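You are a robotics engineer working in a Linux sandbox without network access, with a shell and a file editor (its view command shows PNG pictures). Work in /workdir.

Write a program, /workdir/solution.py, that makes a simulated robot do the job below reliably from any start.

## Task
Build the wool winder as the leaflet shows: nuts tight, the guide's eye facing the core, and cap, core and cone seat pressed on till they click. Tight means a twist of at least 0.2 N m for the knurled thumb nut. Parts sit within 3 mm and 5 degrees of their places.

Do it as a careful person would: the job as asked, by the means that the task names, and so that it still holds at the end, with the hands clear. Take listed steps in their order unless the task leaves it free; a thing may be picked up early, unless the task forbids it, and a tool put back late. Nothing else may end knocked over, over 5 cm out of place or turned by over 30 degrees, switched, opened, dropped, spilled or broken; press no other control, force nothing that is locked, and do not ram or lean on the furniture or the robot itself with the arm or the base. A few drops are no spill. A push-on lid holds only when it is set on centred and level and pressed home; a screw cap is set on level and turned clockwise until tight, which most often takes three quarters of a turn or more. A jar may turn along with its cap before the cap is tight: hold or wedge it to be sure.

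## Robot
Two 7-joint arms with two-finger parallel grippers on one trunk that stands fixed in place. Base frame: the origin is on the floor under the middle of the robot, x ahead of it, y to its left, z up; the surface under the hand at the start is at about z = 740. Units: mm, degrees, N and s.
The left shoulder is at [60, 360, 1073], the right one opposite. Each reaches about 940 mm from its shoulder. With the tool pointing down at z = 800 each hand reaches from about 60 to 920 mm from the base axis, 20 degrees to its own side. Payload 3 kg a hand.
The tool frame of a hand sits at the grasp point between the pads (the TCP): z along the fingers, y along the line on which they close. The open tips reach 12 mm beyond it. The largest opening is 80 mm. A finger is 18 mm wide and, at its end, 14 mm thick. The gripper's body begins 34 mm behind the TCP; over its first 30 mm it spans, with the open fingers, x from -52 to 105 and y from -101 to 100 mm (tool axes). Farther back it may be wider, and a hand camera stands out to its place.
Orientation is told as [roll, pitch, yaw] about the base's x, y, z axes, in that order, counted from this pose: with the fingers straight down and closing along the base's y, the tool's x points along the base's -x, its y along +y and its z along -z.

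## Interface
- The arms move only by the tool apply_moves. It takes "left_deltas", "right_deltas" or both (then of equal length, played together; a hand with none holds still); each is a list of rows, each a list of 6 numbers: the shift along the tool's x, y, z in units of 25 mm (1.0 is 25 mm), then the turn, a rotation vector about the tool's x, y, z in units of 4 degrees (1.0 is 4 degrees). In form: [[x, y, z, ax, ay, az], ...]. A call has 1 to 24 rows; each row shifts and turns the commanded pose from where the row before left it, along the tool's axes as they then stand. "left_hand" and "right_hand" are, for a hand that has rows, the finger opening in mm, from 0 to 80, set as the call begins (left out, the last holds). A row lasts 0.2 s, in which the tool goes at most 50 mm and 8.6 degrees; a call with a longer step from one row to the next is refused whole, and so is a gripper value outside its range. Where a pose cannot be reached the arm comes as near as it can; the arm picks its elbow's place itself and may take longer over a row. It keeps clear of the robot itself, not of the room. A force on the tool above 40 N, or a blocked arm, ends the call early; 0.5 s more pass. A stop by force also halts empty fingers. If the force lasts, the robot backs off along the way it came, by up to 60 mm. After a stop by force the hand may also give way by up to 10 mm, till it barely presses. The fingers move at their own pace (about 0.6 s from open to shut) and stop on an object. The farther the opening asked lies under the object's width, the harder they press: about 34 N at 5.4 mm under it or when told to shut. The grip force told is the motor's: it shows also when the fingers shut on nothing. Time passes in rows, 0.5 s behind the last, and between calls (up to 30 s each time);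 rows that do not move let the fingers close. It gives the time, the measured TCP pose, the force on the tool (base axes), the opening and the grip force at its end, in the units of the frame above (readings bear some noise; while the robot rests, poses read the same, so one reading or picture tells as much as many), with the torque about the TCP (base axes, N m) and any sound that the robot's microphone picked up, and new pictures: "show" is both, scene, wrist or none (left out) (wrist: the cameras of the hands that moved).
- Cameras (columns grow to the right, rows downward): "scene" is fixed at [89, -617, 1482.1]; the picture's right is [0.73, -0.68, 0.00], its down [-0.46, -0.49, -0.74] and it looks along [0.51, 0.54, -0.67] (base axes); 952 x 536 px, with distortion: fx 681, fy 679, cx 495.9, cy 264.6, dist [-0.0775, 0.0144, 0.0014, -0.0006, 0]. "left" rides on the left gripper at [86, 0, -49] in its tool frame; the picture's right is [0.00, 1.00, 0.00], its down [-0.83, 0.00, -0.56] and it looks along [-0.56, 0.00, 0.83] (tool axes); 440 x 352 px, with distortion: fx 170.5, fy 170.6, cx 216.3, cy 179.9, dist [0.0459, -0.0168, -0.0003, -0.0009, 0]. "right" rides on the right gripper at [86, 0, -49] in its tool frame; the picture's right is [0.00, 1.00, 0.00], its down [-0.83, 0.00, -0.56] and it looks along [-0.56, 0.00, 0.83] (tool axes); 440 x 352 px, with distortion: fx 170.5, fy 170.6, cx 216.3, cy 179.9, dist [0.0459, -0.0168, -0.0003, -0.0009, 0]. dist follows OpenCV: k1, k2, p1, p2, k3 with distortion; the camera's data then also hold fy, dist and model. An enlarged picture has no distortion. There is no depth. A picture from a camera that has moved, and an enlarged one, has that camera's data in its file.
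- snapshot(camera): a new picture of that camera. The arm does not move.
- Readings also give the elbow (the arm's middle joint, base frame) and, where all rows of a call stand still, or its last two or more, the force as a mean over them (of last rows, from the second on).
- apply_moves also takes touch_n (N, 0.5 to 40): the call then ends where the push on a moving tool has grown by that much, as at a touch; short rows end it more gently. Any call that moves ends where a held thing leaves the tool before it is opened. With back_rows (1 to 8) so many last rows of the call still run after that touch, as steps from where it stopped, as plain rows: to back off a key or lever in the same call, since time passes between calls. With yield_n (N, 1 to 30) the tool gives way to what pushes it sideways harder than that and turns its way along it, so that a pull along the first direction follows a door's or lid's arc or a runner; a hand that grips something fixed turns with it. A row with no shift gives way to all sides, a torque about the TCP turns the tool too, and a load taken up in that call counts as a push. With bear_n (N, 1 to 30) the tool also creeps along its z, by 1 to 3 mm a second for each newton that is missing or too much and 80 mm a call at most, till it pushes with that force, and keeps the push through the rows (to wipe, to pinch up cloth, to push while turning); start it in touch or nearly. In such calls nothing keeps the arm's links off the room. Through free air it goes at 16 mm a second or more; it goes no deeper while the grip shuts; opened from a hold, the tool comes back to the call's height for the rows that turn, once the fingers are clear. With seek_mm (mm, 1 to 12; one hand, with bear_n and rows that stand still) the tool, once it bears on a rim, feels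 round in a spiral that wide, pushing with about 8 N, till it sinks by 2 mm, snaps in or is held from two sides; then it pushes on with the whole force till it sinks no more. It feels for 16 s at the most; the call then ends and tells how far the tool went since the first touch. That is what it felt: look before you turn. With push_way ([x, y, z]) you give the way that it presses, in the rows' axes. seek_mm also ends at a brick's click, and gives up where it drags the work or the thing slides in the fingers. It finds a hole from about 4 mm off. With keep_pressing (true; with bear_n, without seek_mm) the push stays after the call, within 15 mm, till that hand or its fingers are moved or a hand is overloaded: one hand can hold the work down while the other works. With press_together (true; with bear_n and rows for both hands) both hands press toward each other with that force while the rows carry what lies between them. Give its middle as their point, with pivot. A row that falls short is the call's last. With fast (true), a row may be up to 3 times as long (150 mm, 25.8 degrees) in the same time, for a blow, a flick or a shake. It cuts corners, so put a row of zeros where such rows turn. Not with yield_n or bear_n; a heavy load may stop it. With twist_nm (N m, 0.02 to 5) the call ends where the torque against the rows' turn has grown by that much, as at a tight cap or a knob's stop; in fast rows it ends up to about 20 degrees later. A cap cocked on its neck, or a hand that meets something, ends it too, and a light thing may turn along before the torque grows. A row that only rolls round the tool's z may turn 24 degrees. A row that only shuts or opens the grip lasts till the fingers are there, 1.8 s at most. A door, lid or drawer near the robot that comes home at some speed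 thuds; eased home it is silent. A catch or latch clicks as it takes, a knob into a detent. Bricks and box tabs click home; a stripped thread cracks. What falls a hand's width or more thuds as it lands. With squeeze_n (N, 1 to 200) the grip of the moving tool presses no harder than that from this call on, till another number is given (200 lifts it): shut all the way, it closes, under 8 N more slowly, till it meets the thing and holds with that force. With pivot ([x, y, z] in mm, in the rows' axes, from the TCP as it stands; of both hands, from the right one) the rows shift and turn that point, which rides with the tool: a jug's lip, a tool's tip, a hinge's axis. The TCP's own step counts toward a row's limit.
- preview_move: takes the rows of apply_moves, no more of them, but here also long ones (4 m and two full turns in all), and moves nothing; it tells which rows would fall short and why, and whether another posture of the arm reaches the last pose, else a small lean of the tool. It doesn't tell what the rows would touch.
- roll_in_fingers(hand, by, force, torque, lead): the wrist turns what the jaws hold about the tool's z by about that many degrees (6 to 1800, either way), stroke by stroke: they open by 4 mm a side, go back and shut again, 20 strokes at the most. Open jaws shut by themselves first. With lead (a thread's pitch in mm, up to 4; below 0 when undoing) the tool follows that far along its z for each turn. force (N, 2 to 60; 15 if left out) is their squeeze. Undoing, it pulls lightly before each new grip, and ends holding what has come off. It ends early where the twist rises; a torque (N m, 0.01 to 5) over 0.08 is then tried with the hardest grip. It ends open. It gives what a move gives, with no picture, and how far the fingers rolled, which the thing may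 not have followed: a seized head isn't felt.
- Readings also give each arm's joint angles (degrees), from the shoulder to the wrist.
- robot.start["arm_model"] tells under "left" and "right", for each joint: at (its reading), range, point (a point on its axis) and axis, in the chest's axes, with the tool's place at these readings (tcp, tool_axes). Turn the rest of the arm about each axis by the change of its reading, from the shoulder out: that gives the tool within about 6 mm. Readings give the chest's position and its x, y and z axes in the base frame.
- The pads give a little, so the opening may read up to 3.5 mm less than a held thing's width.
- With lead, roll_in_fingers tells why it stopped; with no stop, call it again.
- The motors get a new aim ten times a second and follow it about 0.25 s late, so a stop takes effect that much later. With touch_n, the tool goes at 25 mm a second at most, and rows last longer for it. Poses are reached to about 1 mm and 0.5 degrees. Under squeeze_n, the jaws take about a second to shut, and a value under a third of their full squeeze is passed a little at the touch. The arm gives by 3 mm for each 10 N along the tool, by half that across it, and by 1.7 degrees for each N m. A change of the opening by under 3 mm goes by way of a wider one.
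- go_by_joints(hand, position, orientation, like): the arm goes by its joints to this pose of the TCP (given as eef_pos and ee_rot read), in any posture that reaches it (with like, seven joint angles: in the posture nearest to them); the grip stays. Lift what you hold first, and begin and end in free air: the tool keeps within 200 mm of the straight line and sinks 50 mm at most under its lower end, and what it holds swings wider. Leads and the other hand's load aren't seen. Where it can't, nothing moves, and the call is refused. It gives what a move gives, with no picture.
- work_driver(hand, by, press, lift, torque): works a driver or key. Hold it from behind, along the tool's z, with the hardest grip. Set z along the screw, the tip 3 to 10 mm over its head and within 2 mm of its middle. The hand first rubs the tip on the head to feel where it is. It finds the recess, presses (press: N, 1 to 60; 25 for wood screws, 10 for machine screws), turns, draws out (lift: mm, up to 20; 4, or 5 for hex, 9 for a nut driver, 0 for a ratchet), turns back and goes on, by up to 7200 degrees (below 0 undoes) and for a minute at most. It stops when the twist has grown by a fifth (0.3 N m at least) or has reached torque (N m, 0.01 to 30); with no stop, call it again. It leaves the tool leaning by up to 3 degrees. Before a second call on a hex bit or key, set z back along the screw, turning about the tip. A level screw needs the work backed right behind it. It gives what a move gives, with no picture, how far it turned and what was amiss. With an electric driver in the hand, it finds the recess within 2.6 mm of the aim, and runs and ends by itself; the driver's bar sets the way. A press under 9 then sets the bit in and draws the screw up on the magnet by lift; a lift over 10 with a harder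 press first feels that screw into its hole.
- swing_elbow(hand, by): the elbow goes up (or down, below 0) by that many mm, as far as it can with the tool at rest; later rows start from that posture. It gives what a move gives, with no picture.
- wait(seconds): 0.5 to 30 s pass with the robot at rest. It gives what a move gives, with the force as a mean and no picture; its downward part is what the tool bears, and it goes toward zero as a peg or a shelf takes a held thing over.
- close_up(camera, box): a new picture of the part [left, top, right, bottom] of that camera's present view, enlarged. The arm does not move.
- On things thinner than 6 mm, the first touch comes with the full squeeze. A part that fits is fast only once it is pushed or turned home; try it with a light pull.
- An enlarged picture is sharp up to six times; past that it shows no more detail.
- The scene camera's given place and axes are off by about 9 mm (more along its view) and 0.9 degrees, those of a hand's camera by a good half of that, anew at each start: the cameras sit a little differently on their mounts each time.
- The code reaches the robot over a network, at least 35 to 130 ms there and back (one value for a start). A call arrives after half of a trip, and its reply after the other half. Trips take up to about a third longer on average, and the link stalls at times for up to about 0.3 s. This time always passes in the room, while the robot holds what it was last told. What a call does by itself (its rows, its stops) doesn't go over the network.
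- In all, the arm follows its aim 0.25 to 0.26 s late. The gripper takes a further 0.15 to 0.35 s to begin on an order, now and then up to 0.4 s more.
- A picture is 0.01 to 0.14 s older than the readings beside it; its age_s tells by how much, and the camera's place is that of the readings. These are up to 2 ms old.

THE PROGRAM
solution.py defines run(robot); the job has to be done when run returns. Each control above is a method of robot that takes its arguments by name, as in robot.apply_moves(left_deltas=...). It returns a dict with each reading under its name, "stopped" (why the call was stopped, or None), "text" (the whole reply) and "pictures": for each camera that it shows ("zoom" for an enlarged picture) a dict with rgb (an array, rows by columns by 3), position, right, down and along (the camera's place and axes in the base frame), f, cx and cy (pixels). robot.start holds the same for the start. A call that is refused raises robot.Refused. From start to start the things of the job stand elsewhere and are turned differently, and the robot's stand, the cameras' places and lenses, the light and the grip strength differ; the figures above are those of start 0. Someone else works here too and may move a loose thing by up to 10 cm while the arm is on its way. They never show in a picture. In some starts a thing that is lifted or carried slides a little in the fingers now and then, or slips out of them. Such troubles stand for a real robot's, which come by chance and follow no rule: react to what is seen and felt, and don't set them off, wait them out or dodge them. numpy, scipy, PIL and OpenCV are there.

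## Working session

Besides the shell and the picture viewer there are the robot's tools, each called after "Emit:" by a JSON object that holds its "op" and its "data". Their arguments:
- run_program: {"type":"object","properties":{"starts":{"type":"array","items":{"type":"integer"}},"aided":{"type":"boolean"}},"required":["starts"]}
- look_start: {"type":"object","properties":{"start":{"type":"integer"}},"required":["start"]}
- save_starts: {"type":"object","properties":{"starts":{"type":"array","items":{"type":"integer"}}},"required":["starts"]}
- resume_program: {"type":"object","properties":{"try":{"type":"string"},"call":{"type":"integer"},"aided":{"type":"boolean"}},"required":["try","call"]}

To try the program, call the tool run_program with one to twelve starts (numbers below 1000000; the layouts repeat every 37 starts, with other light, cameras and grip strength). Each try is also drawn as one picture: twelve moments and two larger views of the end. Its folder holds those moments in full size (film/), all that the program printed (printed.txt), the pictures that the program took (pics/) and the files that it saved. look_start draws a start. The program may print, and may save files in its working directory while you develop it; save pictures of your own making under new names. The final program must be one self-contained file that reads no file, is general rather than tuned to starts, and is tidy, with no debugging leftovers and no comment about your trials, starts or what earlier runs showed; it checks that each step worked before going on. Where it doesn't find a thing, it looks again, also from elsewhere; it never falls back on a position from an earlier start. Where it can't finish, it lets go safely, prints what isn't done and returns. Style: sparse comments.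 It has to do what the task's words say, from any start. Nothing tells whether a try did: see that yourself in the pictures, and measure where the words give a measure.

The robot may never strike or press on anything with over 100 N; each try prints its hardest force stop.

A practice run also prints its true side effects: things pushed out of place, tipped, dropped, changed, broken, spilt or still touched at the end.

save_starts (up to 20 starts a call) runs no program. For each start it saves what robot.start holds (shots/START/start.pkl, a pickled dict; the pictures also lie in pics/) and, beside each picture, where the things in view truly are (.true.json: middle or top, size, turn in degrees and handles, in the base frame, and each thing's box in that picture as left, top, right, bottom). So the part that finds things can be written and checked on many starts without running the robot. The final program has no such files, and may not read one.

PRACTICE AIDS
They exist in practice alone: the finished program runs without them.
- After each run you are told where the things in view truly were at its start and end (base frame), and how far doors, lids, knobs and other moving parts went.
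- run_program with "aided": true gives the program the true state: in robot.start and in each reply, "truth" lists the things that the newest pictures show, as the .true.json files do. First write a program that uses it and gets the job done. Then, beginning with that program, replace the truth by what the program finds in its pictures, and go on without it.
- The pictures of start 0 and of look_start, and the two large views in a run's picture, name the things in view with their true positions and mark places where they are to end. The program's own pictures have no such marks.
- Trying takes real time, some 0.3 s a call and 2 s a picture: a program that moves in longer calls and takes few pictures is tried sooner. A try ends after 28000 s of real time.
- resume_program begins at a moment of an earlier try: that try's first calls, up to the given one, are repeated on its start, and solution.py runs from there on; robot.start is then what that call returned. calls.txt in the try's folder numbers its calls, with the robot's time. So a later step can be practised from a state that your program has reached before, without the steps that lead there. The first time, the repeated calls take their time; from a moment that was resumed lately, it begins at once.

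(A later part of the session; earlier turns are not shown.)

```bash
cd /workdir; ls; ls dev runs; wc -l dev/m_*.py; cat dev/m_job.py
```

```text
dev
pics
runs
shots
solution.py
start0
dev:
__pycache__
ba.py
build.py
dbg.py
exp0.py
fit_base.py
fit_parts.py
geo.py
geo_old.py
hook.py
joint.pkl
joint.py
joint2.pkl
lib0.py
m_arm.py
m_geo.py
m_job.py
m_models.py
m_vision.py
m_world.py
mont.py
prep.py
sol.py
t.py
t2.py
t3.py
t_survey.py

runs:
002_start1
003_start2
004_start2
005_start2
006_start2
007_start0
007_start1
007_start11
007_start12
007_start14
007_start15
007_start16
007_start17
007_start18
007_start3
007_start7
007_start8
008_start2
009_start2
010_start2
011_start2
012_start0
012_start12
012_start3
012_start7
013_start0
013_start12
013_start15
013_start17
013_start18
013_start3
013_start7
013_start8
014_start15
014_start17
  193 dev/m_arm.py
  224 dev/m_geo.py
  512 dev/m_job.py
  199 dev/m_models.py
  278 dev/m_vision.py
  471 dev/m_world.py
 1877 total


# ---------------------------------------------------------------- grips

Grips = namedtuple('Grips', 'p R width cost')
Move = namedtuple('Move', 'arm grip width goal')
LEANS = (0, 8, 16, 24, 32, 40, 48, 56, 65, 75, 90, 105, 120, 135, 150, 165, 180)
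SLACK = 12.0
NUT_GRIP = 17.0


@functools.lru_cache(None)
def grips_of(kind):
    """All the tool poses, in the part's frame, in which the pads hold it and nothing else meets it."""
    cloud, columns = thinned(kind.cloud, 4.5), []
    for rank, hold in enumerate(kind.holds):
        heights = np.arange(hold.z0 - 8, hold.z1 + 9, 2.0 if hold.z1 - hold.z0 < 15 else 3.0)
        lean, z, off = (x.ravel() for x in np.meshgrid(np.unique(np.outer((1, -1), LEANS))[1:], heights, (0, 4, 8)))
        R = Rotation.from_euler('y', lean[:, None], degrees=True).as_matrix() @ TOOL_DOWN
        p = np.c_[off * np.sign(lean), 0 * z, z]
        line = (at_height(np.zeros((40, 2)), 0) + np.outer(np.linspace(hold.z0, hold.z1, 40), UP) - p[:, None]) @ R
        contact = ((abs(line[..., 0]) < 7.5) & (abs(line[..., 2] - 1.75) < 8.75)).mean(1) * (hold.z1 - hold.z0)
        cost = 1.5 * rank + np.maximum(min(hold.z1 - hold.z0, 13) - contact, 0) / 5 + off / 8
        cost -= 0.01 * (z - hold.z1) * np.cos(np.radians(lean))
        keep = (contact > 3.2) & ((off == 0) | (abs(abs(lean) - 90) < 70))
        p, R, cost, free = p[keep], R[keep], cost[keep], None
        for angle in hold.turns:
            at, Q = Pose([*hold.at, 0], rot_z(angle))(p), rot_z(angle) @ R
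            if free is None or not kind.round:
                x, y, z = ((cloud - at[:, None]) @ Q).transpose(2, 0, 1)
                free = ~((abs(x) < 11) & (z < 13) & (abs(y) > hold.width / 2 + 1.2)
                         | (z < np.where(abs(x) < 26, -31, -42)) & (x > -60)).any(1)
                hiding = ((x > 25) & (z < -25) & (abs(y) < 12)).any(1)
            columns.append((at[free], Q[free], np.full(free.sum(), hold.width), (cost + 2 * hiding)[free]))
    return Grips(*map(np.concatenate, zip(*columns)))


def lean_of(R):
    return np.degrees(np.arccos(np.clip(-R[..., 2, 2], -1, 1)))


class Planner:
    """Chooses an arm and a grip with which a thing can be taken where it lies and let go at one of some goals."""

    TIPS = np.array([(x, y, 12) for x in (-9, 9) for y in (-14, -1, 1, 14)], float)
    BODY = np.array([(x, y, -34) for x in (-22, 22) for y in (-100, -50, 0, 50, 100)] + [(115, 0, -44)], float)

    def __init__(self, world, thing):
        self.thing, self.grips, self.terrain = thing, grips_of(thing.kind), world.terrain(thing)

    def costs(self, arm, pose, index, lean=58.0):
        p, R = pose(self.grips.p[index]), pose.R @ self.grips.R[index]
        cost = np.where(lean_of(R) < lean, (lean_of(R) / 18) ** 2 + arm.strain(p, R), np.inf)
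        easy = np.isfinite(cost)
        tips = self.TIPS + np.sign(self.TIPS * [0, 1, 0]) * (self.grips.width[index][easy, None, None] + SLACK) / 2
        points = np.concatenate([tips, np.broadcast_to(self.BODY, (len(tips), *self.BODY.shape))], 1)
        gap = self.terrain.gap(points @ R[easy].transpose(0, 2, 1) + p[easy, None])
        cost[easy] += np.where(gap > 0.9, np.maximum(3 - gap, 0) / 3, np.inf)
        return cost, arm.posture(p, R)[1]

    def clear(self, tool, width, back):
        cloud = hand_cloud(min(width + SLACK, 80))
        return all(self.terrain.gap(backed(tool, by)(cloud)) > 0.9 for by in (0, back / 3, back))

    def choose(self, arms, goals, lean=58.0, limit=99.0):
        """The cheapest move; goals are poses with their own costs."""
        grips, start, tried = self.grips, self.thing.pose, {}
        taking = [self.costs(arm, start, slice(None)) for arm in arms]
        for bound in (1.5, 4.0, 30.0):
            rows = []
            for a, (arm, (cost, roll)) in enumerate(zip(arms, taking)):
                index = np.flatnonzero(cost + grips.cost < bound)
                here = arm.posture(arm.aim.p, arm.aim.R)[1]
                first = (cost + grips.cost + abs(roll - here) / 250)[index] + norm(arm.aim.p - start.p) / 1500
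                for g, (goal, extra) in enumerate(goals):
                    last, end = self.costs(arm, goal, index, lean)
                    total = first + last + extra + abs(end - roll[index]) / 150
                    rows.append(np.c_[total, np.full((len(index), 2), (a, g)), index][total < limit])
            rows = np.vstack(rows)
            for total, *choice in rows[rows[:, 0].argsort()][:4000]:
                a, g, i = map(int, choice)
                if total > bound + 2.5:
                    break
                grip, width = Pose(grips.p[i], grips.R[i]), grips.width[i]
                for key, tool in (((i,), start @ grip), ((i, g), goals[g][0] @ grip)):
                    if key not in tried:
                        tried[key] = self.clear(tool, width, 40)
                    if not tried[key]:
                        break
                else:
                    tools = [start @ grip, goals[g][0] @ grip]
                    if self.reaches(arms[a], tools, tried):
                        return Move(arms[a], grip.inv, width, goals[g][0])
        return None

    def place(self, arm, goals):
        """The cheapest goal for a thing that is held already."""
        options = []
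        for goal, extra in goals:
            tool = goal @ arm.grip.inv
            cost = extra + arm.strain(tool.p, tool.R) + arm.effort(tool)
            if np.isfinite(cost) and self.clear(tool.raised(1), arm.held_width, 40):
                options.append((cost, goal))
        if not options:
            raise Trouble(f'there is no place for the {self.thing.kind.name}')
        return min(options, key=lambda option: option[0])[1]

    @staticmethod
    def reaches(arm, tools, tried):
        for tool in tools:
            key = (arm.side, *np.round(tool.p / 15), *np.round(tool.R.ravel() * 8))
            if key not in tried:
                sure = lean_of(tool.R) < 20 and arm.strain(tool.p, tool.R) < 1
                tried[key] = sure or arm.would_reach(tool.raised(60), tool)
            if not tried[key]:
                return False
        return True


# ---------------------------------------------------------------- the job

class Job:
    def __init__(self, robot):
        self.robot, self.world, self.seats = robot, World(robot), leaflet_steps()
        self.last_seen = {}

    def seated(self, kind):
        return next(seat.thing for seat in self.seats if seat.kind is kind)

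    def spot(self, seat):
        return self.world.base.pose @ Pose([*seat.at, seat.height])

    def turns(self, seat):
        """The first of the turns about the upright in which a part fits its seat, and the step between them."""
        kind = seat.kind
        if kind not in KEYED:
            return 0, 15 if kind.round else kind.period
        mate, step = KEYED[kind]
        yaw = self.seated(mate).pose.yaw - self.world.base.pose.yaw
        return (180 - step * (0.5 + yaw / TOOTH[mate]) if kind in TOOTH else yaw), step

    def goals(self, seat):
        kind, (first, step) = seat.kind, self.turns(seat)
        poses = [self.spot(seat).raised(seat.drop) @ Pose(R=rot_z(first + a)) for a in range(0, 360, step)]
        if kind.flips and seat.thing is None:
            poses += [pose @ Pose(UP * kind.height, turn([180, 0, 0])) for pose in poses]
        return [(pose, (kind is CRANK) * angle_between(pose.R[:, 0], -self.world.base.pose.R[:, 0]) / 60)
                for pose in poses]

    def free_spots(self, thing, count=3):
        """Poses in which a thing could stand on the bare table, where both arms reach."""
        kind, terrain = thing.kind, self.world.terrain(thing)
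        room = cv2.distanceTransform((terrain.near < TABLE + 1).view(np.uint8), cv2.DIST_L2, 3) * terrain.cell
        spots = at_height(list(itertools.product(range(380, 720, 20), range(-300, 301, 20))), TABLE)
        inside = [cv2.pointPolygonTest(np.float32(self.world.table), tuple(spot[:2]), True) for spot in spots]
        spare = np.minimum(room[terrain.cells(spots)], inside) - np.ptp(kind.corners, axis=0).max() / 2
        far = np.max([np.linalg.norm(spots - arm.shoulder, axis=1) for arm in self.world.arms], 0)
        cost = (np.maximum(55 - spare, 0) / 10 + np.maximum(far - 770, 0) / 15 + 99 * (spare < 12)
                + np.linalg.norm(spots - thing.centre, axis=1) / 400)
        goals = []
        for _ in range(count):
            i = cost.argmin()
            for yaw in range(0, 360, 30):
                pose = Pose(R=rot_z(yaw)) @ kind.resting(kind.rests[0])
                goals.append((pose.shifted((spots[i] - pose(kind.middle)) * [1, 1, 0]), cost[i] - cost.min()))
            cost[np.linalg.norm(spots - spots[i], axis=1) < 90] += 50
        return goals

    # finding

    def forget(self, thing):
        self.last_seen[thing.kind] = thing.centre
        if thing.seat:
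            thing.seat.thing, thing.seat.done = None, False
        self.world.things.remove(thing)

    def loose(self, kind):
        """A thing of this kind that is yet to be fitted."""
        world = self.world
        for effort in range(5):
            things = [thing for thing in world.parts() if thing.seat is None and kind in thing.scores]
            if things:
                return max(things, key=lambda thing: thing.scores[kind] - max(thing.scores.values())
                           - 0.001 * norm(thing.centre - world.base.centre) / 100)
            for thing in world.parts():
                if thing.seat is None and thing.kind in alikes(kind) and effort:
                    self.forget(thing)
            note('search', kind.name, effort)
            world.search(kind, self.last_seen.pop(kind, None), effort)
        raise Trouble(f'no {kind.name} is in sight')

    # taking and letting go

    def plan(self, thing, seat, arms):
        """A move straight to the seat or, failing that, to a spot from which it is easier."""
        planner = Planner(self.world, thing)
        move = seat and planner.choose(arms, self.goals(seat), 1.0 if seat.finish == 'screw' else 34.0, 12.0)
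        return (move, True) if move else (planner.choose(arms, self.free_spots(thing)), False)

    def take(self, thing, seat):
        world, kind = self.world, thing.kind
        for _ in range(3):
            if not thing.lies_plainly and not thing.views and not world.study(thing):
                break
            move, direct = self.plan(thing, seat, world.arms)
            if thing.kind is not kind or move is None:
                raise Trouble(f'there is no way to take the {kind.name}')
            arm, opening = move.arm, move.width + SLACK
            world.travel(arm, backed(thing.pose @ move.grip.inv, 42), max(opening + 8, 50))
            if world.examine(arm.look(thing.corners, 13), thing):
                if thing.kind is not kind:
                    raise Trouble(f'that is no {kind.name}')
                move, direct = self.plan(thing, seat, [arm])
                if move:
                    return self.grasp(thing, move), direct
            elif thing.views or not world.study(thing):
                break
        self.forget(thing)
        raise Trouble(f'the {kind.name} is not where it was')

    def grasp(self, thing, move):
        arm, tool = move.arm, thing.pose @ move.grip.inv
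        note('grasp', arm.side, thing.kind.name, 'tcp in part', move.grip.inv.p, 'lean', lean_of(tool.R), 'roll',
             arm.posture(tool.p, tool.R), 'q7', arm.joints[6])
        if norm(tool.inv(arm.aim.p)[:2]) > 3 or norm(turn_of(tool.R.T @ arm.aim.R)) > 4:
            self.world.travel(arm, backed(tool, 42), move.width + SLACK)
        arm.go(backed(tool, 28), move.width + SLACK, mm=14)
        thing.views = []
        if not arm.go(tool, mm=5, touch_n=12):
            raise Trouble(f'the fingers met something at the {thing.kind.name}')
        arm.pause(opening=0, squeeze_n=200)
        note('  shut', arm.width, 'error', arm.pose.p - tool.p, 'force', arm.force)
        if not -3.5 < arm.width - move.width < 1.8:
            arm.pause(opening=move.width + SLACK)
            raise Trouble(f'the fingers did not get the {thing.kind.name}')
        arm.load, arm.held_width = thing, arm.width
        arm.grip = move.grip.shifted((arm.pose.inv(thing.pose.p) - move.grip.p) * [1, 0, 1])
        if thing.seat:
            thing.seat.thing, thing.seat.done, thing.seat = None, False, None
        return move

    def feel_load(self, arm, view):
        """Fits how the load sits in the fingers."""
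        kind, tool = arm.load.kind, view.hand[1]
        pose = tool @ arm.grip
        self.world.shade([view], arm.load)
        fits = []
        for poses, radius in (([pose], 2.5), ([pose.turned(tool.R[:, 1] * a, tool.p) for a in range(-24, 25, 4)], 9.0)):
            start = snap(view, kind, poses, radius, tool.R.T[::2])
            found = refine([view], kind, start, (2, 0.25, 0.8, 0.3, 1.2, 1.5 if kind.round else 0.7), tool.R)
            fits.append((support([view], kind, found) - 0.06 * len(fits), found))
        fit, found = max(fits, key=lambda entry: entry[0])
        note('  load', [round(float(f), 2) for f, _ in fits], (found(kind.middle) - pose(kind.middle)) @ tool.R,
             turn_of(found.R @ pose.R.T) @ tool.R)
        if fit > 0.3 * kind.clarity:
            arm.grip, arm.load.pose = tool.inv @ found, found

    def bring(self, arm, pose):
        """Moves the load to a pose nearby, making up for what the arm lacks."""
        tool = pose @ arm.grip.inv
        arm.go(tool, mm=20)
        for _ in range(2):
            if norm((arm.pose.p - tool.p)[:2]) > 0.45 or norm(turn_of(tool.R.T @ arm.pose.R)) > 0.5:
                arm.rebase()
                arm.go(tool)

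    def lower(self, arm, height, force=7.0):
        """Lowers the load's middle to a height or till it touches; gives how much is left."""
        arm.go(arm.aim.raised(height - arm.load.centre[2]), mm=4, touch_n=force)
        return arm.load.centre[2] - height

    def let_go(self, arm, back=42.0):
        arm.load = None
        arm.pause(opening=arm.held_width + SLACK)
        arm.go(backed(arm.pose, back), mm=20)

    def set_down(self, arm, goal):
        thing = arm.load
        self.world.travel(arm, goal.raised(15) @ arm.grip.inv)
        self.feel_load(arm, arm.look(thing.corners))
        self.bring(arm, goal.raised(10))
        left = self.lower(arm, goal(thing.kind.middle)[2] - 4, 4.0)
        note('set down', thing.kind.name, left - 4, thing.centre)
        self.let_go(arm)
        thing.pose = goal.shifted((thing.centre - goal(thing.kind.middle)) * [1, 1, 0])

    # fitting

    def aim(self, arm, seat, goal):
        """Looks past the load at its seat, and gives the pose in which it will fit."""
        world, thing, kind = self.world, arm.load, seat.kind
        lift = seat.entry + 11 - seat.height - seat.drop
        tool = goal.raised(lift) @ arm.grip.inv
        toward = unit(tool.R[:, 0] * [1, 1, 0])
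        aside = tool.shifted(-toward * (((goal(kind.corners) - goal.p) @ toward).max() + 16))
        usable = kind is not COVER and np.isfinite(arm.strain(aside.p, aside.R)) and world.terrain().gap(
            aside(np.r_[hand_cloud(arm.width), arm.grip(kind.cloud)])) > 4
        world.travel(arm, aside if usable else tool)
        top = self.spot(seat).raised(seat.entry - seat.height).p
        view = arm.look(np.r_[thing.corners, [top, top - 25 * UP]], 14)
        self.feel_load(arm, view)
        shift = np.zeros(3)
        if usable:
            world.shade([view], Thing(CAP, Pose(top)), [world.base])
            shift = refine([view], BASE, arm.base, (0.7, 0.7, 0.01, 0.001, 0.001, 0.001)).p - arm.base.p
        if kind in KEYED:
            self.verify(view, self.seated(KEYED[kind][0]))
        note('  base shift', usable, shift)
        return self.nearest(seat, thing.pose).shifted(shift + arm.base.p - world.base.pose.p)

    def nearest(self, seat, pose):
        goal = min((goal for goal, _ in self.goals(seat)), key=lambda goal: norm(turn_of(goal.R.T @ pose.R)))
        free = seat.kind.round and seat.kind not in KEYED
        return Pose(goal.p, swing(pose.axis, goal.axis) @ pose.R) if free else goal

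    def verify(self, view, thing):
        """Whether a picture shows a thing on its seat; None if it cannot tell."""
        kind = thing.kind
        self.world.shade([view], thing)
        if len(Edges(view, kind.shape, thing.pose).points) < 20:
            return None
        start = snap(view, kind, spins(kind, thing.pose, 1.5) if kind.round else spins(kind, thing.pose, 2, 20), 1.5)
        pose = refine([view], kind, start, (0.7, 0.7, 0.7, 0.2, 0.2, 3))
        fit = support([view], kind, pose)
        note('  verify', kind.name, fit, pose.p - thing.pose.p, 'turn', wrap(pose.yaw - thing.pose.yaw))
        if fit > 0.35 * kind.clarity:
            thing.pose = Pose(thing.pose.p, rot_z(pose.yaw - thing.pose.yaw) @ thing.pose.R)
        return fit > 0.35 * kind.clarity

    def insert(self, arm, seat, goal):
        thing, kind = arm.load, seat.kind
        middle = goal(kind.middle)[2]
        self.bring(arm, goal.raised(seat.entry + 5 - seat.height - seat.drop))
        depth = {'screw': 7.0, 'press': 6.0}.get(seat.finish, 2.0)
        step = KEYED[kind][1] if kind in KEYED else 0
        wiggles = iter(step * np.array([0.15, -0.3, 0.45, -0.6]))
        for _ in range(8):
            left = self.lower(arm, middle - 1.5 * (not seat.drop)) - 1.5 * (not seat.drop)
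            note('  lowered', left, 'force', arm.force, 'off', (thing.pose.p - goal.p)[:2])
            if left < depth:
                return
            self.seek(arm)
            before, left = left, thing.centre[2] - middle
            note('  sought', left, 'force', arm.force, 'off', (thing.pose.p - goal.p)[:2], arm.text.split('\n')[0][:150])
            if left < depth:
                return
            if left > before - 1.5:
                angle = next(wiggles, None) if step and left < 14 else None
                if angle is None:
                    break
                arm.go([arm.pose.raised(3), goal.raised(left + 3).turned(UP * (wrap(thing.pose.yaw - goal.yaw) + angle))
                        @ arm.grip.inv])
        arm.go(arm.pose.raised(seat.entry + 12 - seat.height - left), mm=10)
        raise Trouble(f'the {kind.name} did not go on')

    def seek(self, arm):
        down = arm.aim.R.T @ -UP
        arm.pause(2, bear_n=10, seek_mm=4, **({'push_way': down.tolist()} if down[2] < 0.999 else {}))

    def fit(self, seat):
        thing = self.loose(seat.kind)
        move, direct = self.take(thing, seat)
        arm, goal = move.arm, move.goal
        if not direct:
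            return self.set_down(arm, goal)
        if seat.kind is PLATTER:
            self.read_socket(arm)
            goal = self.nearest(seat, goal @ move.grip.inv @ arm.grip)
        goal = self.aim(arm, seat, goal)
        self.insert(arm, seat, goal)
        above = thing.centre[2] - goal(seat.kind.middle)[2] if seat.finish else -seat.drop
        turned = wrap(thing.pose.yaw - goal.yaw) * seat.kind.round
        self.let_go(arm)
        thing.pose, thing.seat, seat.thing = goal.raised(above).turned(UP * turned), seat, thing
        if self.verify(arm.look(thing.corners), thing) is False:
            self.forget(thing)
            raise Trouble(f'the {seat.kind.name} is not on its seat')
        seat.done = seat.finish is None

    def meetings(self, arm):
        """Tool poses, low over the table between the arms, in which a hand points at the other side."""
        terrain, options = self.world.terrain(), []
        cloud = thinned(np.r_[hand_cloud(arm.width), arm.grip(arm.load.kind.cloud)], 11)
        for x, y, spin in itertools.product((420, 490, 560), (-120, 0, 120), (90, 0)):
            tool = Pose([x, y, TABLE], turn([-72 * arm.sign, 0, 0]) @ TOOL_DOWN @ rot_z(-spin * arm.sign))
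            tool = tool.raised(max(20 - terrain.gap(tool(cloud), True), 110))
            options.append((tool.p[2] + norm(tool.p - arm.aim.p) / 6, tool))
        return [tool for _, tool in sorted(options, key=lambda option: option[0])]

    def read_socket(self, arm):
        """Shows the platter's underside to the other hand, to learn how its hexagon is turned."""
        world, other, thing = self.world, self.world.other(arm), arm.load
        terrain, cloud, upright = world.terrain(), thinned(hand_cloud(80), 11), arm.aim
        for tool, pitch in itertools.product(self.meetings(arm), (-56, -44, -32)):
            R = pointing_down(tool.p, 90 * arm.sign, pitch).R
            eye = Pose((tool @ arm.grip).p - R @ LENS.axis * 170 - R @ LENS.p, R)
            if terrain.gap(eye(cloud), True) > 15 and arm.would_reach(tool) and other.would_reach(eye):
                break
        else:
            raise Trouble('the platter cannot be shown to the other hand')
        note('meeting', tool.p, tool.R[:, 0], pitch, eye.p)
        world.travel(other, eye, 80, alone=False)
        world.travel(arm, tool, alone=False)
        view = other.look(thing.corners, 6)
        pose = refine([view], PLATTER, snap(view, PLATTER, [thing.pose], 8.0, view.pose.R.T[:2]), (2, 2, 2, 3, 3, 3))
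        turns = spins(SOCKET_RIM, pose, 1.0)
        fits = [support([view], SOCKET_RIM, snap(view, SOCKET_RIM, [p], 1.0, view.pose.R.T[:2])) for p in turns]
        pose = refine([view], SOCKET_RIM, turns[int(np.argmax(fits))], (1, 1, 1, 2, 2, 2))
        note('socket', support([view], PLATTER, pose), np.round(fits[::3], 2), pose.p - thing.pose.p)
        arm.grip = arm.grip @ Pose(R=rot_z((thing.pose.inv @ pose).yaw))
        world.travel(arm, Pose(tool.p, upright.R), alone=False)

    def press(self, seat):
        """Presses a part home with the shut fingertips."""
        world, thing = self.world, seat.thing
        home, terrain, options = self.spot(seat).p, world.terrain(thing), []
        top = home + UP * (thing.kind.height + 12)
        for arm, yaw in itertools.product(world.arms, range(0, 360, 15)):
            tool = pointing_down(top, yaw)
            if terrain.gap(tool(hand_cloud(10))) > 4:
                options.append((arm.strain(tool.p, tool.R) + arm.effort(tool), arm, tool))
        _, arm, tool = min(options, key=lambda option: option[0])
        world.travel(arm, tool.raised(thing.pose.p[2] - home[2] + 8))
        arm.pause(opening=0)
        for force in (30, 38):
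            arm.go(tool.raised(-14), mm=1.5, touch_n=force)
            note('  pressed', arm.pose.p[2] - top[2], arm.force, [x for x in arm.text.split('\n') if 'heard' in x])
            clicked = 'snap' in arm.text or 'click' in arm.text
            arm.go(tool.raised(30), mm=20)
            if clicked:
                thing.pose, seat.done = Pose(home, thing.pose.R), True
                return
        raise Trouble(f'the {thing.kind.name} did not click')

    def sweep(self, seat):
        """The arm that can turn farthest on a nut in one stroke, and the turns between which it can."""
        terrain, options, yaws = self.world.terrain(), [], np.arange(-180, 180, 4)
        tools = [pointing_down(self.spot(seat).p + UP * NUT_GRIP, yaw) for yaw in yaws]
        clear = np.array([terrain.gap(np.r_[tool.shifted((5, 5, 0))(HAND_CLOUD), tool.shifted((-5, 5, 0))(HAND_CLOUD),
                                            tool.shifted((0, -7, 0))(HAND_CLOUD)]) > 4 for tool in tools])
        for arm in self.world.arms:
            free = clear & (arm.strain(*stacked(tools)) < 2.2)
            for ok, run in itertools.groupby((arm.sign * arm.posture(*stacked(tools))[1]).argsort(), free.__getitem__):
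                run = list(run)
                if ok:
                    options.append((4 * len(run) - 4 - 12 * arm.effort(tools[run[-1]]), arm, yaws[run[-1]], 4 * len(run) - 4))
        return max(options, key=lambda option: option[0])[1:]

    def screw(self, seat):
        """Runs a nut down in long strokes with a light grip, then tightens it."""
        thing, (arm, yaw, span) = seat.thing, self.sweep(seat)
        note('screw', arm.side, yaw, span, thing.pose.p - self.spot(seat).p)
        width = NUT.holds[0].width
        tool = pointing_down(thing.pose.p + UP * NUT_GRIP, yaw)
        self.world.travel(arm, tool.raised(25), width + SLACK)
        arm.go(tool, mm=5, touch_n=10)
        for _ in range(int(3900 / span)):
            arm.pause(opening=0, squeeze_n=12)
            arm.go(arm.aim.raised(-span / 360))
            start = arm.pose
            running = arm.roll(span, twist_nm=0.1)
            turned = wrap(start.yaw - arm.pose.yaw - 170) + 170
            note('  stroke', turned, 'z', arm.pose.p[2] - TABLE - NUT_GRIP, 'w', arm.width, arm.force, arm.torque, arm.stopped)
            arm.pause(opening=width + 7)
            arm.roll(-turned)
            if not running:
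                break
        arm.pause(opening=0, squeeze_n=200)
        arm.roll(40, 1.0, twist_nm=0.3)
        note('  tighten', wrap(start.yaw - arm.pose.yaw), arm.force, arm.torque, arm.stopped)
        arm.pause(opening=width + SLACK)
        arm.go(backed(arm.pose, 42), mm=20)
        thing.pose = self.spot(seat)
        self.verify(arm.look(thing.corners), thing)
        seat.done = True

    def recover(self, trouble):
        """Frees the hands after a step that went wrong."""
        for arm in self.world.arms:
            thing = arm.load
            if thing and isinstance(trouble, Slipped):
                arm.load = None
                self.forget(thing)
            arm.rebase()
            if arm.load:
                move = Planner(self.world, thing).place(arm, self.free_spots(thing))
                self.set_down(arm, move)
            elif self.world.terrain().gap(arm.pose(hand_cloud(arm.width)), True) < 20:
                arm.go(backed(arm.pose, 45), mm=15)

    def build(self):
        self.world.survey()
        for arm in self.world.arms:
            note(arm.side, arm.camera.mount, arm.base.p, arm.base.yaw)
        for seat in self.seats:
            troubles = 0
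            while not seat.done:
                try:
                    if seat.thing is None:
                        self.fit(seat)
                    else:
                        getattr(self, seat.finish)(seat)
                except Trouble as trouble:
                    note('TROUBLE', trouble, [(a.side, a.pose.p, a.stopped) for a in self.world.arms])
                    troubles += 1
                    if troubles > 3:
                        raise
                    self.recover(trouble)


def run(robot):
    Job(robot).build()
```

```bash
cd /workdir; cat runs/014_start15/notes.txt | cut -c1-220; cat runs/014_start15/printed.txt | tail -20
```

```text
[35 55s] study [('crank', 0.16)] [ 523.89 -386.51  765.07] [ 0.22 -0.59  0.78]
[35 55s] left [-0.84 -0.89  3.86 -0.3  -0.42  0.09  0.05] [672.58  99.67 740.14] -90.22
[35 55s] right [-2.74 -2.64 -4.11  0.02  0.47  0.21 -0.38] [671.78 101.02 739.98] -89.98
[38 76s] examine white gear [('white gear', 0.81)] [-1.2   0.16  0.11]
[38 76s] grasp left white gear tcp in part [ 0.  0. 33.] lean 0.0 roll (np.float64(495.94123228254296), np.float64(-19.01595789423061)) q7 -3.4
[41 82s]   shut 21.2 error [-0.17  0.23 -0.41] force [1.2 0.1 0.8]
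[43 85s]   load [0.59, 0.53] [ 0.36 -0.38 -0.79] [-0.03 -0.06  0.1 ]
[43 85s]   base shift True [-0.43  0.3   0.  ]
[47 91s]   lowered 13.06 force [-0.8  3.7 -0.7] off [-0.52  0.36]
[48 97s]   sought 0.96 force [1.5 0.3 1.2] off [-0.51  0.22] clock: 96.8
[51 99s]   verify white gear 0.82 [-0.26 -0.2   0.14] turn -0.12
[53 103s] examine yellow gear [('yellow gear', 0.8)] [-1.78  0.11 -0.01]
[53 103s] grasp left yellow gear tcp in part [ 0.  0. 25.] lean 0.0 roll (np.float64(551.4319266922064), np.float64(-24.34877620791707)) q7 -13.9
[56 107s]   shut 17.1 error [-0.73  1.33 -0.58] force [-0.3 -1.2  0.1]
[58 112s]   load [0.67, 0.61] [-0.06 -0.24 -1.09] [-0.08 -0.39 -0.1 ]
[58 112s]   verify white gear 0.89 [0.3  0.03 0.29] turn -0.29
[58 112s]   base shift False [0. 0. 0.]
[60 116s]   lowered 1.32 force [ 0.7  1.4 -0.4] off [-0.4   0.43]
[63 119s]   verify yellow gear 0.79 [-0.59  0.51  0.33] turn -0.02
[65 122s] examine orange gear [('orange gear', 0.74)] [-1.09 -0.03 -0.09]
[65 122s] grasp left orange gear tcp in part [ 0.  0. 27.] lean 0.0 roll (np.float64(381.6370053334776), np.float64(-24.09132618279753)) q7 -8.2
[68 127s]   shut 21.3 error [-0.35  0.55 -0.91] force [-1.  -0.1 -0.1]
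[70 131s]   load [0.65, 0.59] [ 0.07 -0.06 -0.54] [-0.09  0.37  0.48]
[70 131s]   verify yellow gear 0.91 [-0.36  0.81  0.03] turn 0.31
[70 131s]   base shift True [0.01 0.7  0.  ]
[74 137s]   lowered 1.13 force [ 0.   0.4 -0.2] off [-0.17  0.49]
[77 139s]   verify orange gear 0.81 [-0.08  0.11 -0.18] turn 0.34
[79 142s] examine spacer [('spacer', 0.77), ('axle cap', 0.49), ('tension spring', 0.21)] [ 0.1  -0.36 -0.07]
[79 142s] grasp left spacer tcp in part [ 0.  0. 22.] lean 0.0 roll (np.float64(420.69498797748594), np.float64(-49.48632116618353)) q7 -27.8
[82 146s]   shut 15.0 error [-0.6  -0.22  0.62] force [ 0.4 -0.1  0. ]
[84 149s]   load [0.81, 0.75] [-0.18 -0.08  0.3 ] [-0.02  1.09 -0.  ]
[84 149s]   base shift True [-0.65 -0.39  0.  ]
[88 155s]   lowered -0.36 force [-0.1  0.   1. ] off [ 0.03 -0.08]
[91 158s]   verify spacer 0.56 [ 0.25 -0.06 -0.28] turn 0.0
[93 161s] examine spacer [('spacer', 0.81), ('axle cap', 0.31), ('tension spring', 0.25)] [-1.59 -0.25  0.01]
[93 161s] grasp left spacer tcp in part [ 0.  0. 22.] lean 0.0 roll (np.float64(542.3482992834081), np.float64(-62.55630819698476)) q7 -48.1
[96 165s]   shut 14.8 error [-1.27 -0.67 -1.41] force [-0.4 -0.3 -0.3]
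[98 170s]   load [0.81, 0.76] [-0.44 -0.29  0.06] [-0.06  1.08  0.  ]
[98 170s]   base shift True [-0.06  1.33 -0.  ]
[102 176s]   lowered 0.14 force [-1.  -3.8  2.5] off [-0.43 -0.75]
[105 179s]   verify spacer 0.61 [ 0.3  -0.4  -0.42] turn 0.0
[107 183s] examine gear cover [('gear cover', 0.93)] [-1.9   1.01  0.  ]
[107 183s] grasp left gear cover tcp in part [48.  0. 10.] lean 0.0 roll (np.float64(653.5493630374363), np.float64(-87.30719380522572)) q7 -73.9
[110 188s]   shut 51.6 error [-0.7   0.35 -1.33] force [-0.7 -0.1  0.8]
[112 191s]   load [0.8, 0.74] [ 0.66 -0.41  0.03] [ 0.01 -0.2  -0.04]
[112 191s]   base shift False [0. 0. 0.]
[116 196s]   lowered 0.16 force [-1.4  2.3  2.8] off [-0.19  0.5 ]
[119 199s]   verify gear cover 0.82 [0.49 0.35 0.02] turn -0.04
[121 204s] examine thumb nut [('thumb nut', 0.77), ('tension disc', 0.58)] [ 0.42 -0.27 -0.05]
[121 204s] grasp left thumb nut tcp in part [ 0.  -0.  17.2] lean 16.0 roll (np.float64(689.1055407739879), np.float64(-149.1255316015233)) q7 -129.6
[124 208s]   shut 25.8 error [-0.62  0.08 -1.13] force [0.6 0.5 0.1]
[126 212s]   load [0.75, 0.62] [-0.43  0.62  0.45] [0.52 0.98 0.15]
[129 215s] set down thumb nut -0.72 [459.8  199.9  747.38]
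[134 225s] examine thumb nut [('thumb nut', 0.83), ('tension disc', 0.37)] [-0.77  1.73 -0.  ]
[134 225s] grasp left thumb nut tcp in part [ 0.  -0.  17.2] lean 8.0 roll (np.float64(689.3122432491944), np.float64(-13.539164183717475)) q7 -8.5
[137 229s]   shut 25.8 error [ 0.39  0.57 -0.74] force [-1.2 -0.4  0.4]
[139 234s]   load [0.7, 0.64] [ 0.57 -0.22 -0.19] [-0.02 -0.23  0.  ]
[141 236s] set down thumb nut 0.04 [460.69 -99.88 748.14]
[145 240s] examine thumb nut [('thumb nut', 0.8)] [ 0.26 -0.51 -0.01]
[145 240s] grasp left thumb nut tcp in part [ 0.   0.  15.2] lean 0.0 roll (np.float64(534.1338159170737), np.float64(-11.052200189941061)) q7 2.2
[148 244s]   shut 25.6 error [-0.75  0.39  0.41] force [0.5 0.7 0.4]
[150 248s]   load [0.79, 0.73] [-1.04 -0.71 -0.54] [-0.23 -0.82 -0.  ]
[150 248s]   base shift True [-0.85 -0.06  0.  ]
[154 253s]   lowered 6.06 force [-0.2 -0.4  0. ] off [ 0.43 -0.56]
[157 255s]   verify thumb nut 0.76 [ 0.03 -0.04 -0.23] turn -0.0
[157 255s] screw left 88 300 [-0.85 -0.06  6.06]
[162 266s]   stroke 300.1 z 48.4 w 26.2 [ 6.9 -1.6 -0.2] [-0.02  0.01 -0.03] None
[167 277s]   stroke 300.7 z 47.5 w 25.8 [ 5.1 -1.2  0.8] [ 0.06 -0.09 -0.01] None
[172 287s]   stroke 300.4 z 46.7 w 25.7 [ 5.6 -2.1  0.3] [ 0.01 -0.02 -0.02] None
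[177 297s]   stroke 300.7 z 46.0 w 25.9 [ 3.6  0.5 -0.1] [-0.04  0.    0.02] None
[182 307s]   stroke 300.1 z 45.8 w 26.2 [0.9 1.2 1. ] [ 0.07 -0.06 -0.02] None
[187 316s]   stroke 300.7 z 44.2 w 26.1 [ 4.   0.2 -0.3] [ 0.    0.   -0.04] None
[192 326s]   stroke 300.3 z 43.2 w 25.8 [ 4.1 -1.2  1.7] [-0.03 -0.07  0.  ] None
[197 334s]   stroke 62.9 z 42.9 w 25.9 [-2.1 -1.9 -0.4] [ 0.06  0.   -0.01] stopped in row 5 (left hand): the torque grew by the amount asked; the commanded pose is now the measured one
[201 346s]   tighten 21.6 [ 2.  -0.6 -0.3] [ 0.08  0.27 -0.01] stopped in row 23 (left hand): the torque grew by the amount asked; the commanded pose is now the measured one
[204 349s]   verify thumb nut 0.67 [-0.8  -0.56 -0.22] turn -0.0
[207 356s] examine thumb nut [('thumb nut', 0.72), ('tension disc', 0.37)] [-0.23  0.38 -0.06]
[207 356s] grasp right thumb nut tcp in part [ 0.   0.  15.2] lean 0.0 roll (np.float64(531.42403572817), np.float64(-61.12383996983141)) q7 -17.1
[211 361s]   shut 25.9 error [-2.31 -1.25 -1.1 ] force [-0.3  0.6  0.7]
[213 364s]   load [0.8, 0.74] [-1.15  0.37  0.51] [ 0.12 -0.58  0.  ]
[213 364s]   base shift True [-0.29  0.17  0.  ]
[217 368s]   lowered 14.91 force [-0.9  1.9  0.4] off [0.91 0.07]
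[218 370s]   sought 5.2 force [-1.   0.8  0.4] off [0.54 0.85] clock: 370.5
[221 373s]   verify thumb nut 0.71 [ 0.44  0.81 -0.14] turn 0.0
[221 373s] screw left 72 300 [-1.09  1.52  5.05]
[227 388s]   stroke 300.0 z 47.3 w 26.8 [-6.5  5.2  1.3] [0.03 0.04 0.02] None
[232 398s]   stroke 300.3 z 46.9 w 25.9 [-3.9  3.7 -0.8] [ 0.02 -0.01 -0.02] None
[237 408s]   stroke 300.6 z 45.9 w 25.7 [-7.2  6.1  1.5] [ 0.04  0.06 -0.03] None
[242 418s]   stroke 300.4 z 44.9 w 25.7 [-4.8  1.6  1.1] [ 0.03 -0.03 -0.04] None
[247 428s]   stroke 300.4 z 44.1 w 26.0 [-7.1  3.8  0.9] [ 0.02  0.01 -0.01] None
[252 439s]   stroke 300.1 z 43.3 w 25.8 [-7.2  5.3  1.1] [ 0.04 -0.02 -0.04] None
[257 449s]   stroke 300.1 z 42.6 w 25.8 [-5.6  3.   1.6] [ 0.06  0.   -0.02] None
[262 457s]   stroke 52.8 z 42.3 w 26.0 [2.3 0.8 1. ] [-0.07 -0.01  0.03] stopped in row 4 (left hand): the torque grew by the amount asked; the commanded pose is now the measured one
[266 468s]   tighten 19.5 [ 1.1 -0.5  0.5] [0.17 0.12 0.01] stopped in row 22 (left hand): the torque grew by the amount asked; the commanded pose is now the measured one
[269 470s]   verify thumb nut 0.84 [-0.02  0.65 -0.37] turn -0.0
[269 470s] search crank 0
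[287 492s] study [('crank', 0.78)] [ 515.89 -392.22  763.35] [-0.2  -0.34  0.92]
[289 499s] examine crank [('crank', 0.62)] [-0.18  0.13  0.12]
[289 499s] grasp right crank tcp in part [-0.  0. 22.] lean 7.41 roll (np.float64(380.7729553625237), np.float64(-70.32507316285569)) q7 -41.3
[292 504s]   shut 28.5 error [ 0.93  0.8  -0.06] force [-0.2  0.2  0. ]
[294 508s]   load [0.7, 0.64] [-1.77  0.03 -0.13] [-0.09 -0.09 -0.05]
[294 508s]   verify white gear 0.61 [-0.42 -0.16 -0.13] turn -0.04
[294 508s]   base shift True [ 0.12 -0.86  0.  ]
[298 514s]   lowered 19.99 force [ 0.2  0.4 -0.8] off [-0.57  0.12]
[299 519s]   sought -0.24 force [-0.1  0.1  1.6] off [-1.15  0.16] clock: 518.9
[302 521s]   verify crank 0.65 [-0.26  0.28  0.53] turn 0.16
[304 524s] examine platter [('platter', 0.67)] [-0.39  0.32 -0.14]
[304 524s] grasp right platter tcp in part [ 0.  0. 35.] lean 0.0 roll (np.float64(685.6790624211936), np.float64(-156.70967320985426)) q7 -138.2
[307 529s]   shut 21.8 error [ 0.34 -0.11 -0.19] force [ 0.5 -0.2  0.2]
[312 529s] meeting [ 560. -120.  850.] [-0.    0.31  0.95] -56 [560.    -5.72 882.9 ]
[316 542s] socket 0.79 [0.62 0.49 0.39 0.31 0.26 0.22 0.19 0.19 0.19 0.18 0.19 0.19 0.22 0.24 0.29 0.38 0.5  0.66 0.78 0.75 0.62] [ 0.09 -0.89  0.3 ]
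[321 556s]   load [0.63, 0.57] [-0.32  0.05  0.48] [-0.02  0.71  0.  ]
[321 556s]   verify orange gear 0.78 [-0.62  0.56 -0.41] turn -1.65
[321 556s]   base shift True [-0.14 -0.08 -0.  ]
[325 561s]   lowered 11.76 force [ 0.3 -0.1  0.1] off [0.65 0.75]
[326 565s]   sought -0.45 force [-0.2 -0.2  1.6] off [0.17 0.02] clock: 564.6
[329 567s]   verify platter 0.72 [-0.03 -0.36  0.11] turn 0.0
[333 567s] TROUBLE there is no way to take the axle cap [('left', array([ 426.2,  478.1, 1029.7]), None), ('right', array([672.4,   1.9, 863. ]), None)]
[337 567s] TROUBLE there is no way to take the axle cap [('left', array([ 426.2,  478.1, 1029.7]), None), ('right', array([672.4,   1.9, 863. ]), None)]
[341 567s] TROUBLE there is no way to take the axle cap [('left', array([ 426.2,  478.1, 1029.7]), None), ('right', array([672.4,   1.9, 863. ]), None)]
[345 567s] TROUBLE there is no way to take the axle cap [('left', array([ 426.2,  478.1, 1029.7]), None), ('right', array([672.4,   1.9, 863. ]), None)]
[345 567s] Traceback (most recent call last):
  File "solution.py", line 1909, in run
    _run(ROBOT)
    ~~~~^^^^^^^
  File "solution.py", line 1877, in run
    Job(robot).build()
    ~~~~~~~~~~~~~~~~^^
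  File "solution.py", line 1865, in build
    self.fit(seat)
    ~~~~~~~~^^^^^^
  File "solution.py", line 1727, in fit
    move, direct = self.take(thing, seat)
                   ~~~~~~~~~^^^^^^^^^^^^^
  File "solution.py", line 1572, in take
    raise Trouble(f'there is no way to take the {kind.name}')
<run_path>.Trouble: there is no way to take the axle cap

Traceback (most recent call last):
  File "solution.py", line 1909, in run
    _run(ROBOT)
    ~~~~^^^^^^^
  File "solution.py", line 1877, in run
    Job(robot).build()
    ~~~~~~~~~~~~~~~~^^
  File "solution.py", line 1865, in build
    self.fit(seat)
    ~~~~~~~~^^^^^^
  File "solution.py", line 1727, in fit
    move, direct = self.take(thing, seat)
                   ~~~~~~~~~^^^^^^^^^^^^^
  File "solution.py", line 1572, in take
    raise Trouble(f'there is no way to take the {kind.name}')
<run_path>.Trouble: there is no way to take the axle cap

cpu 62 s, clock 567 s
```

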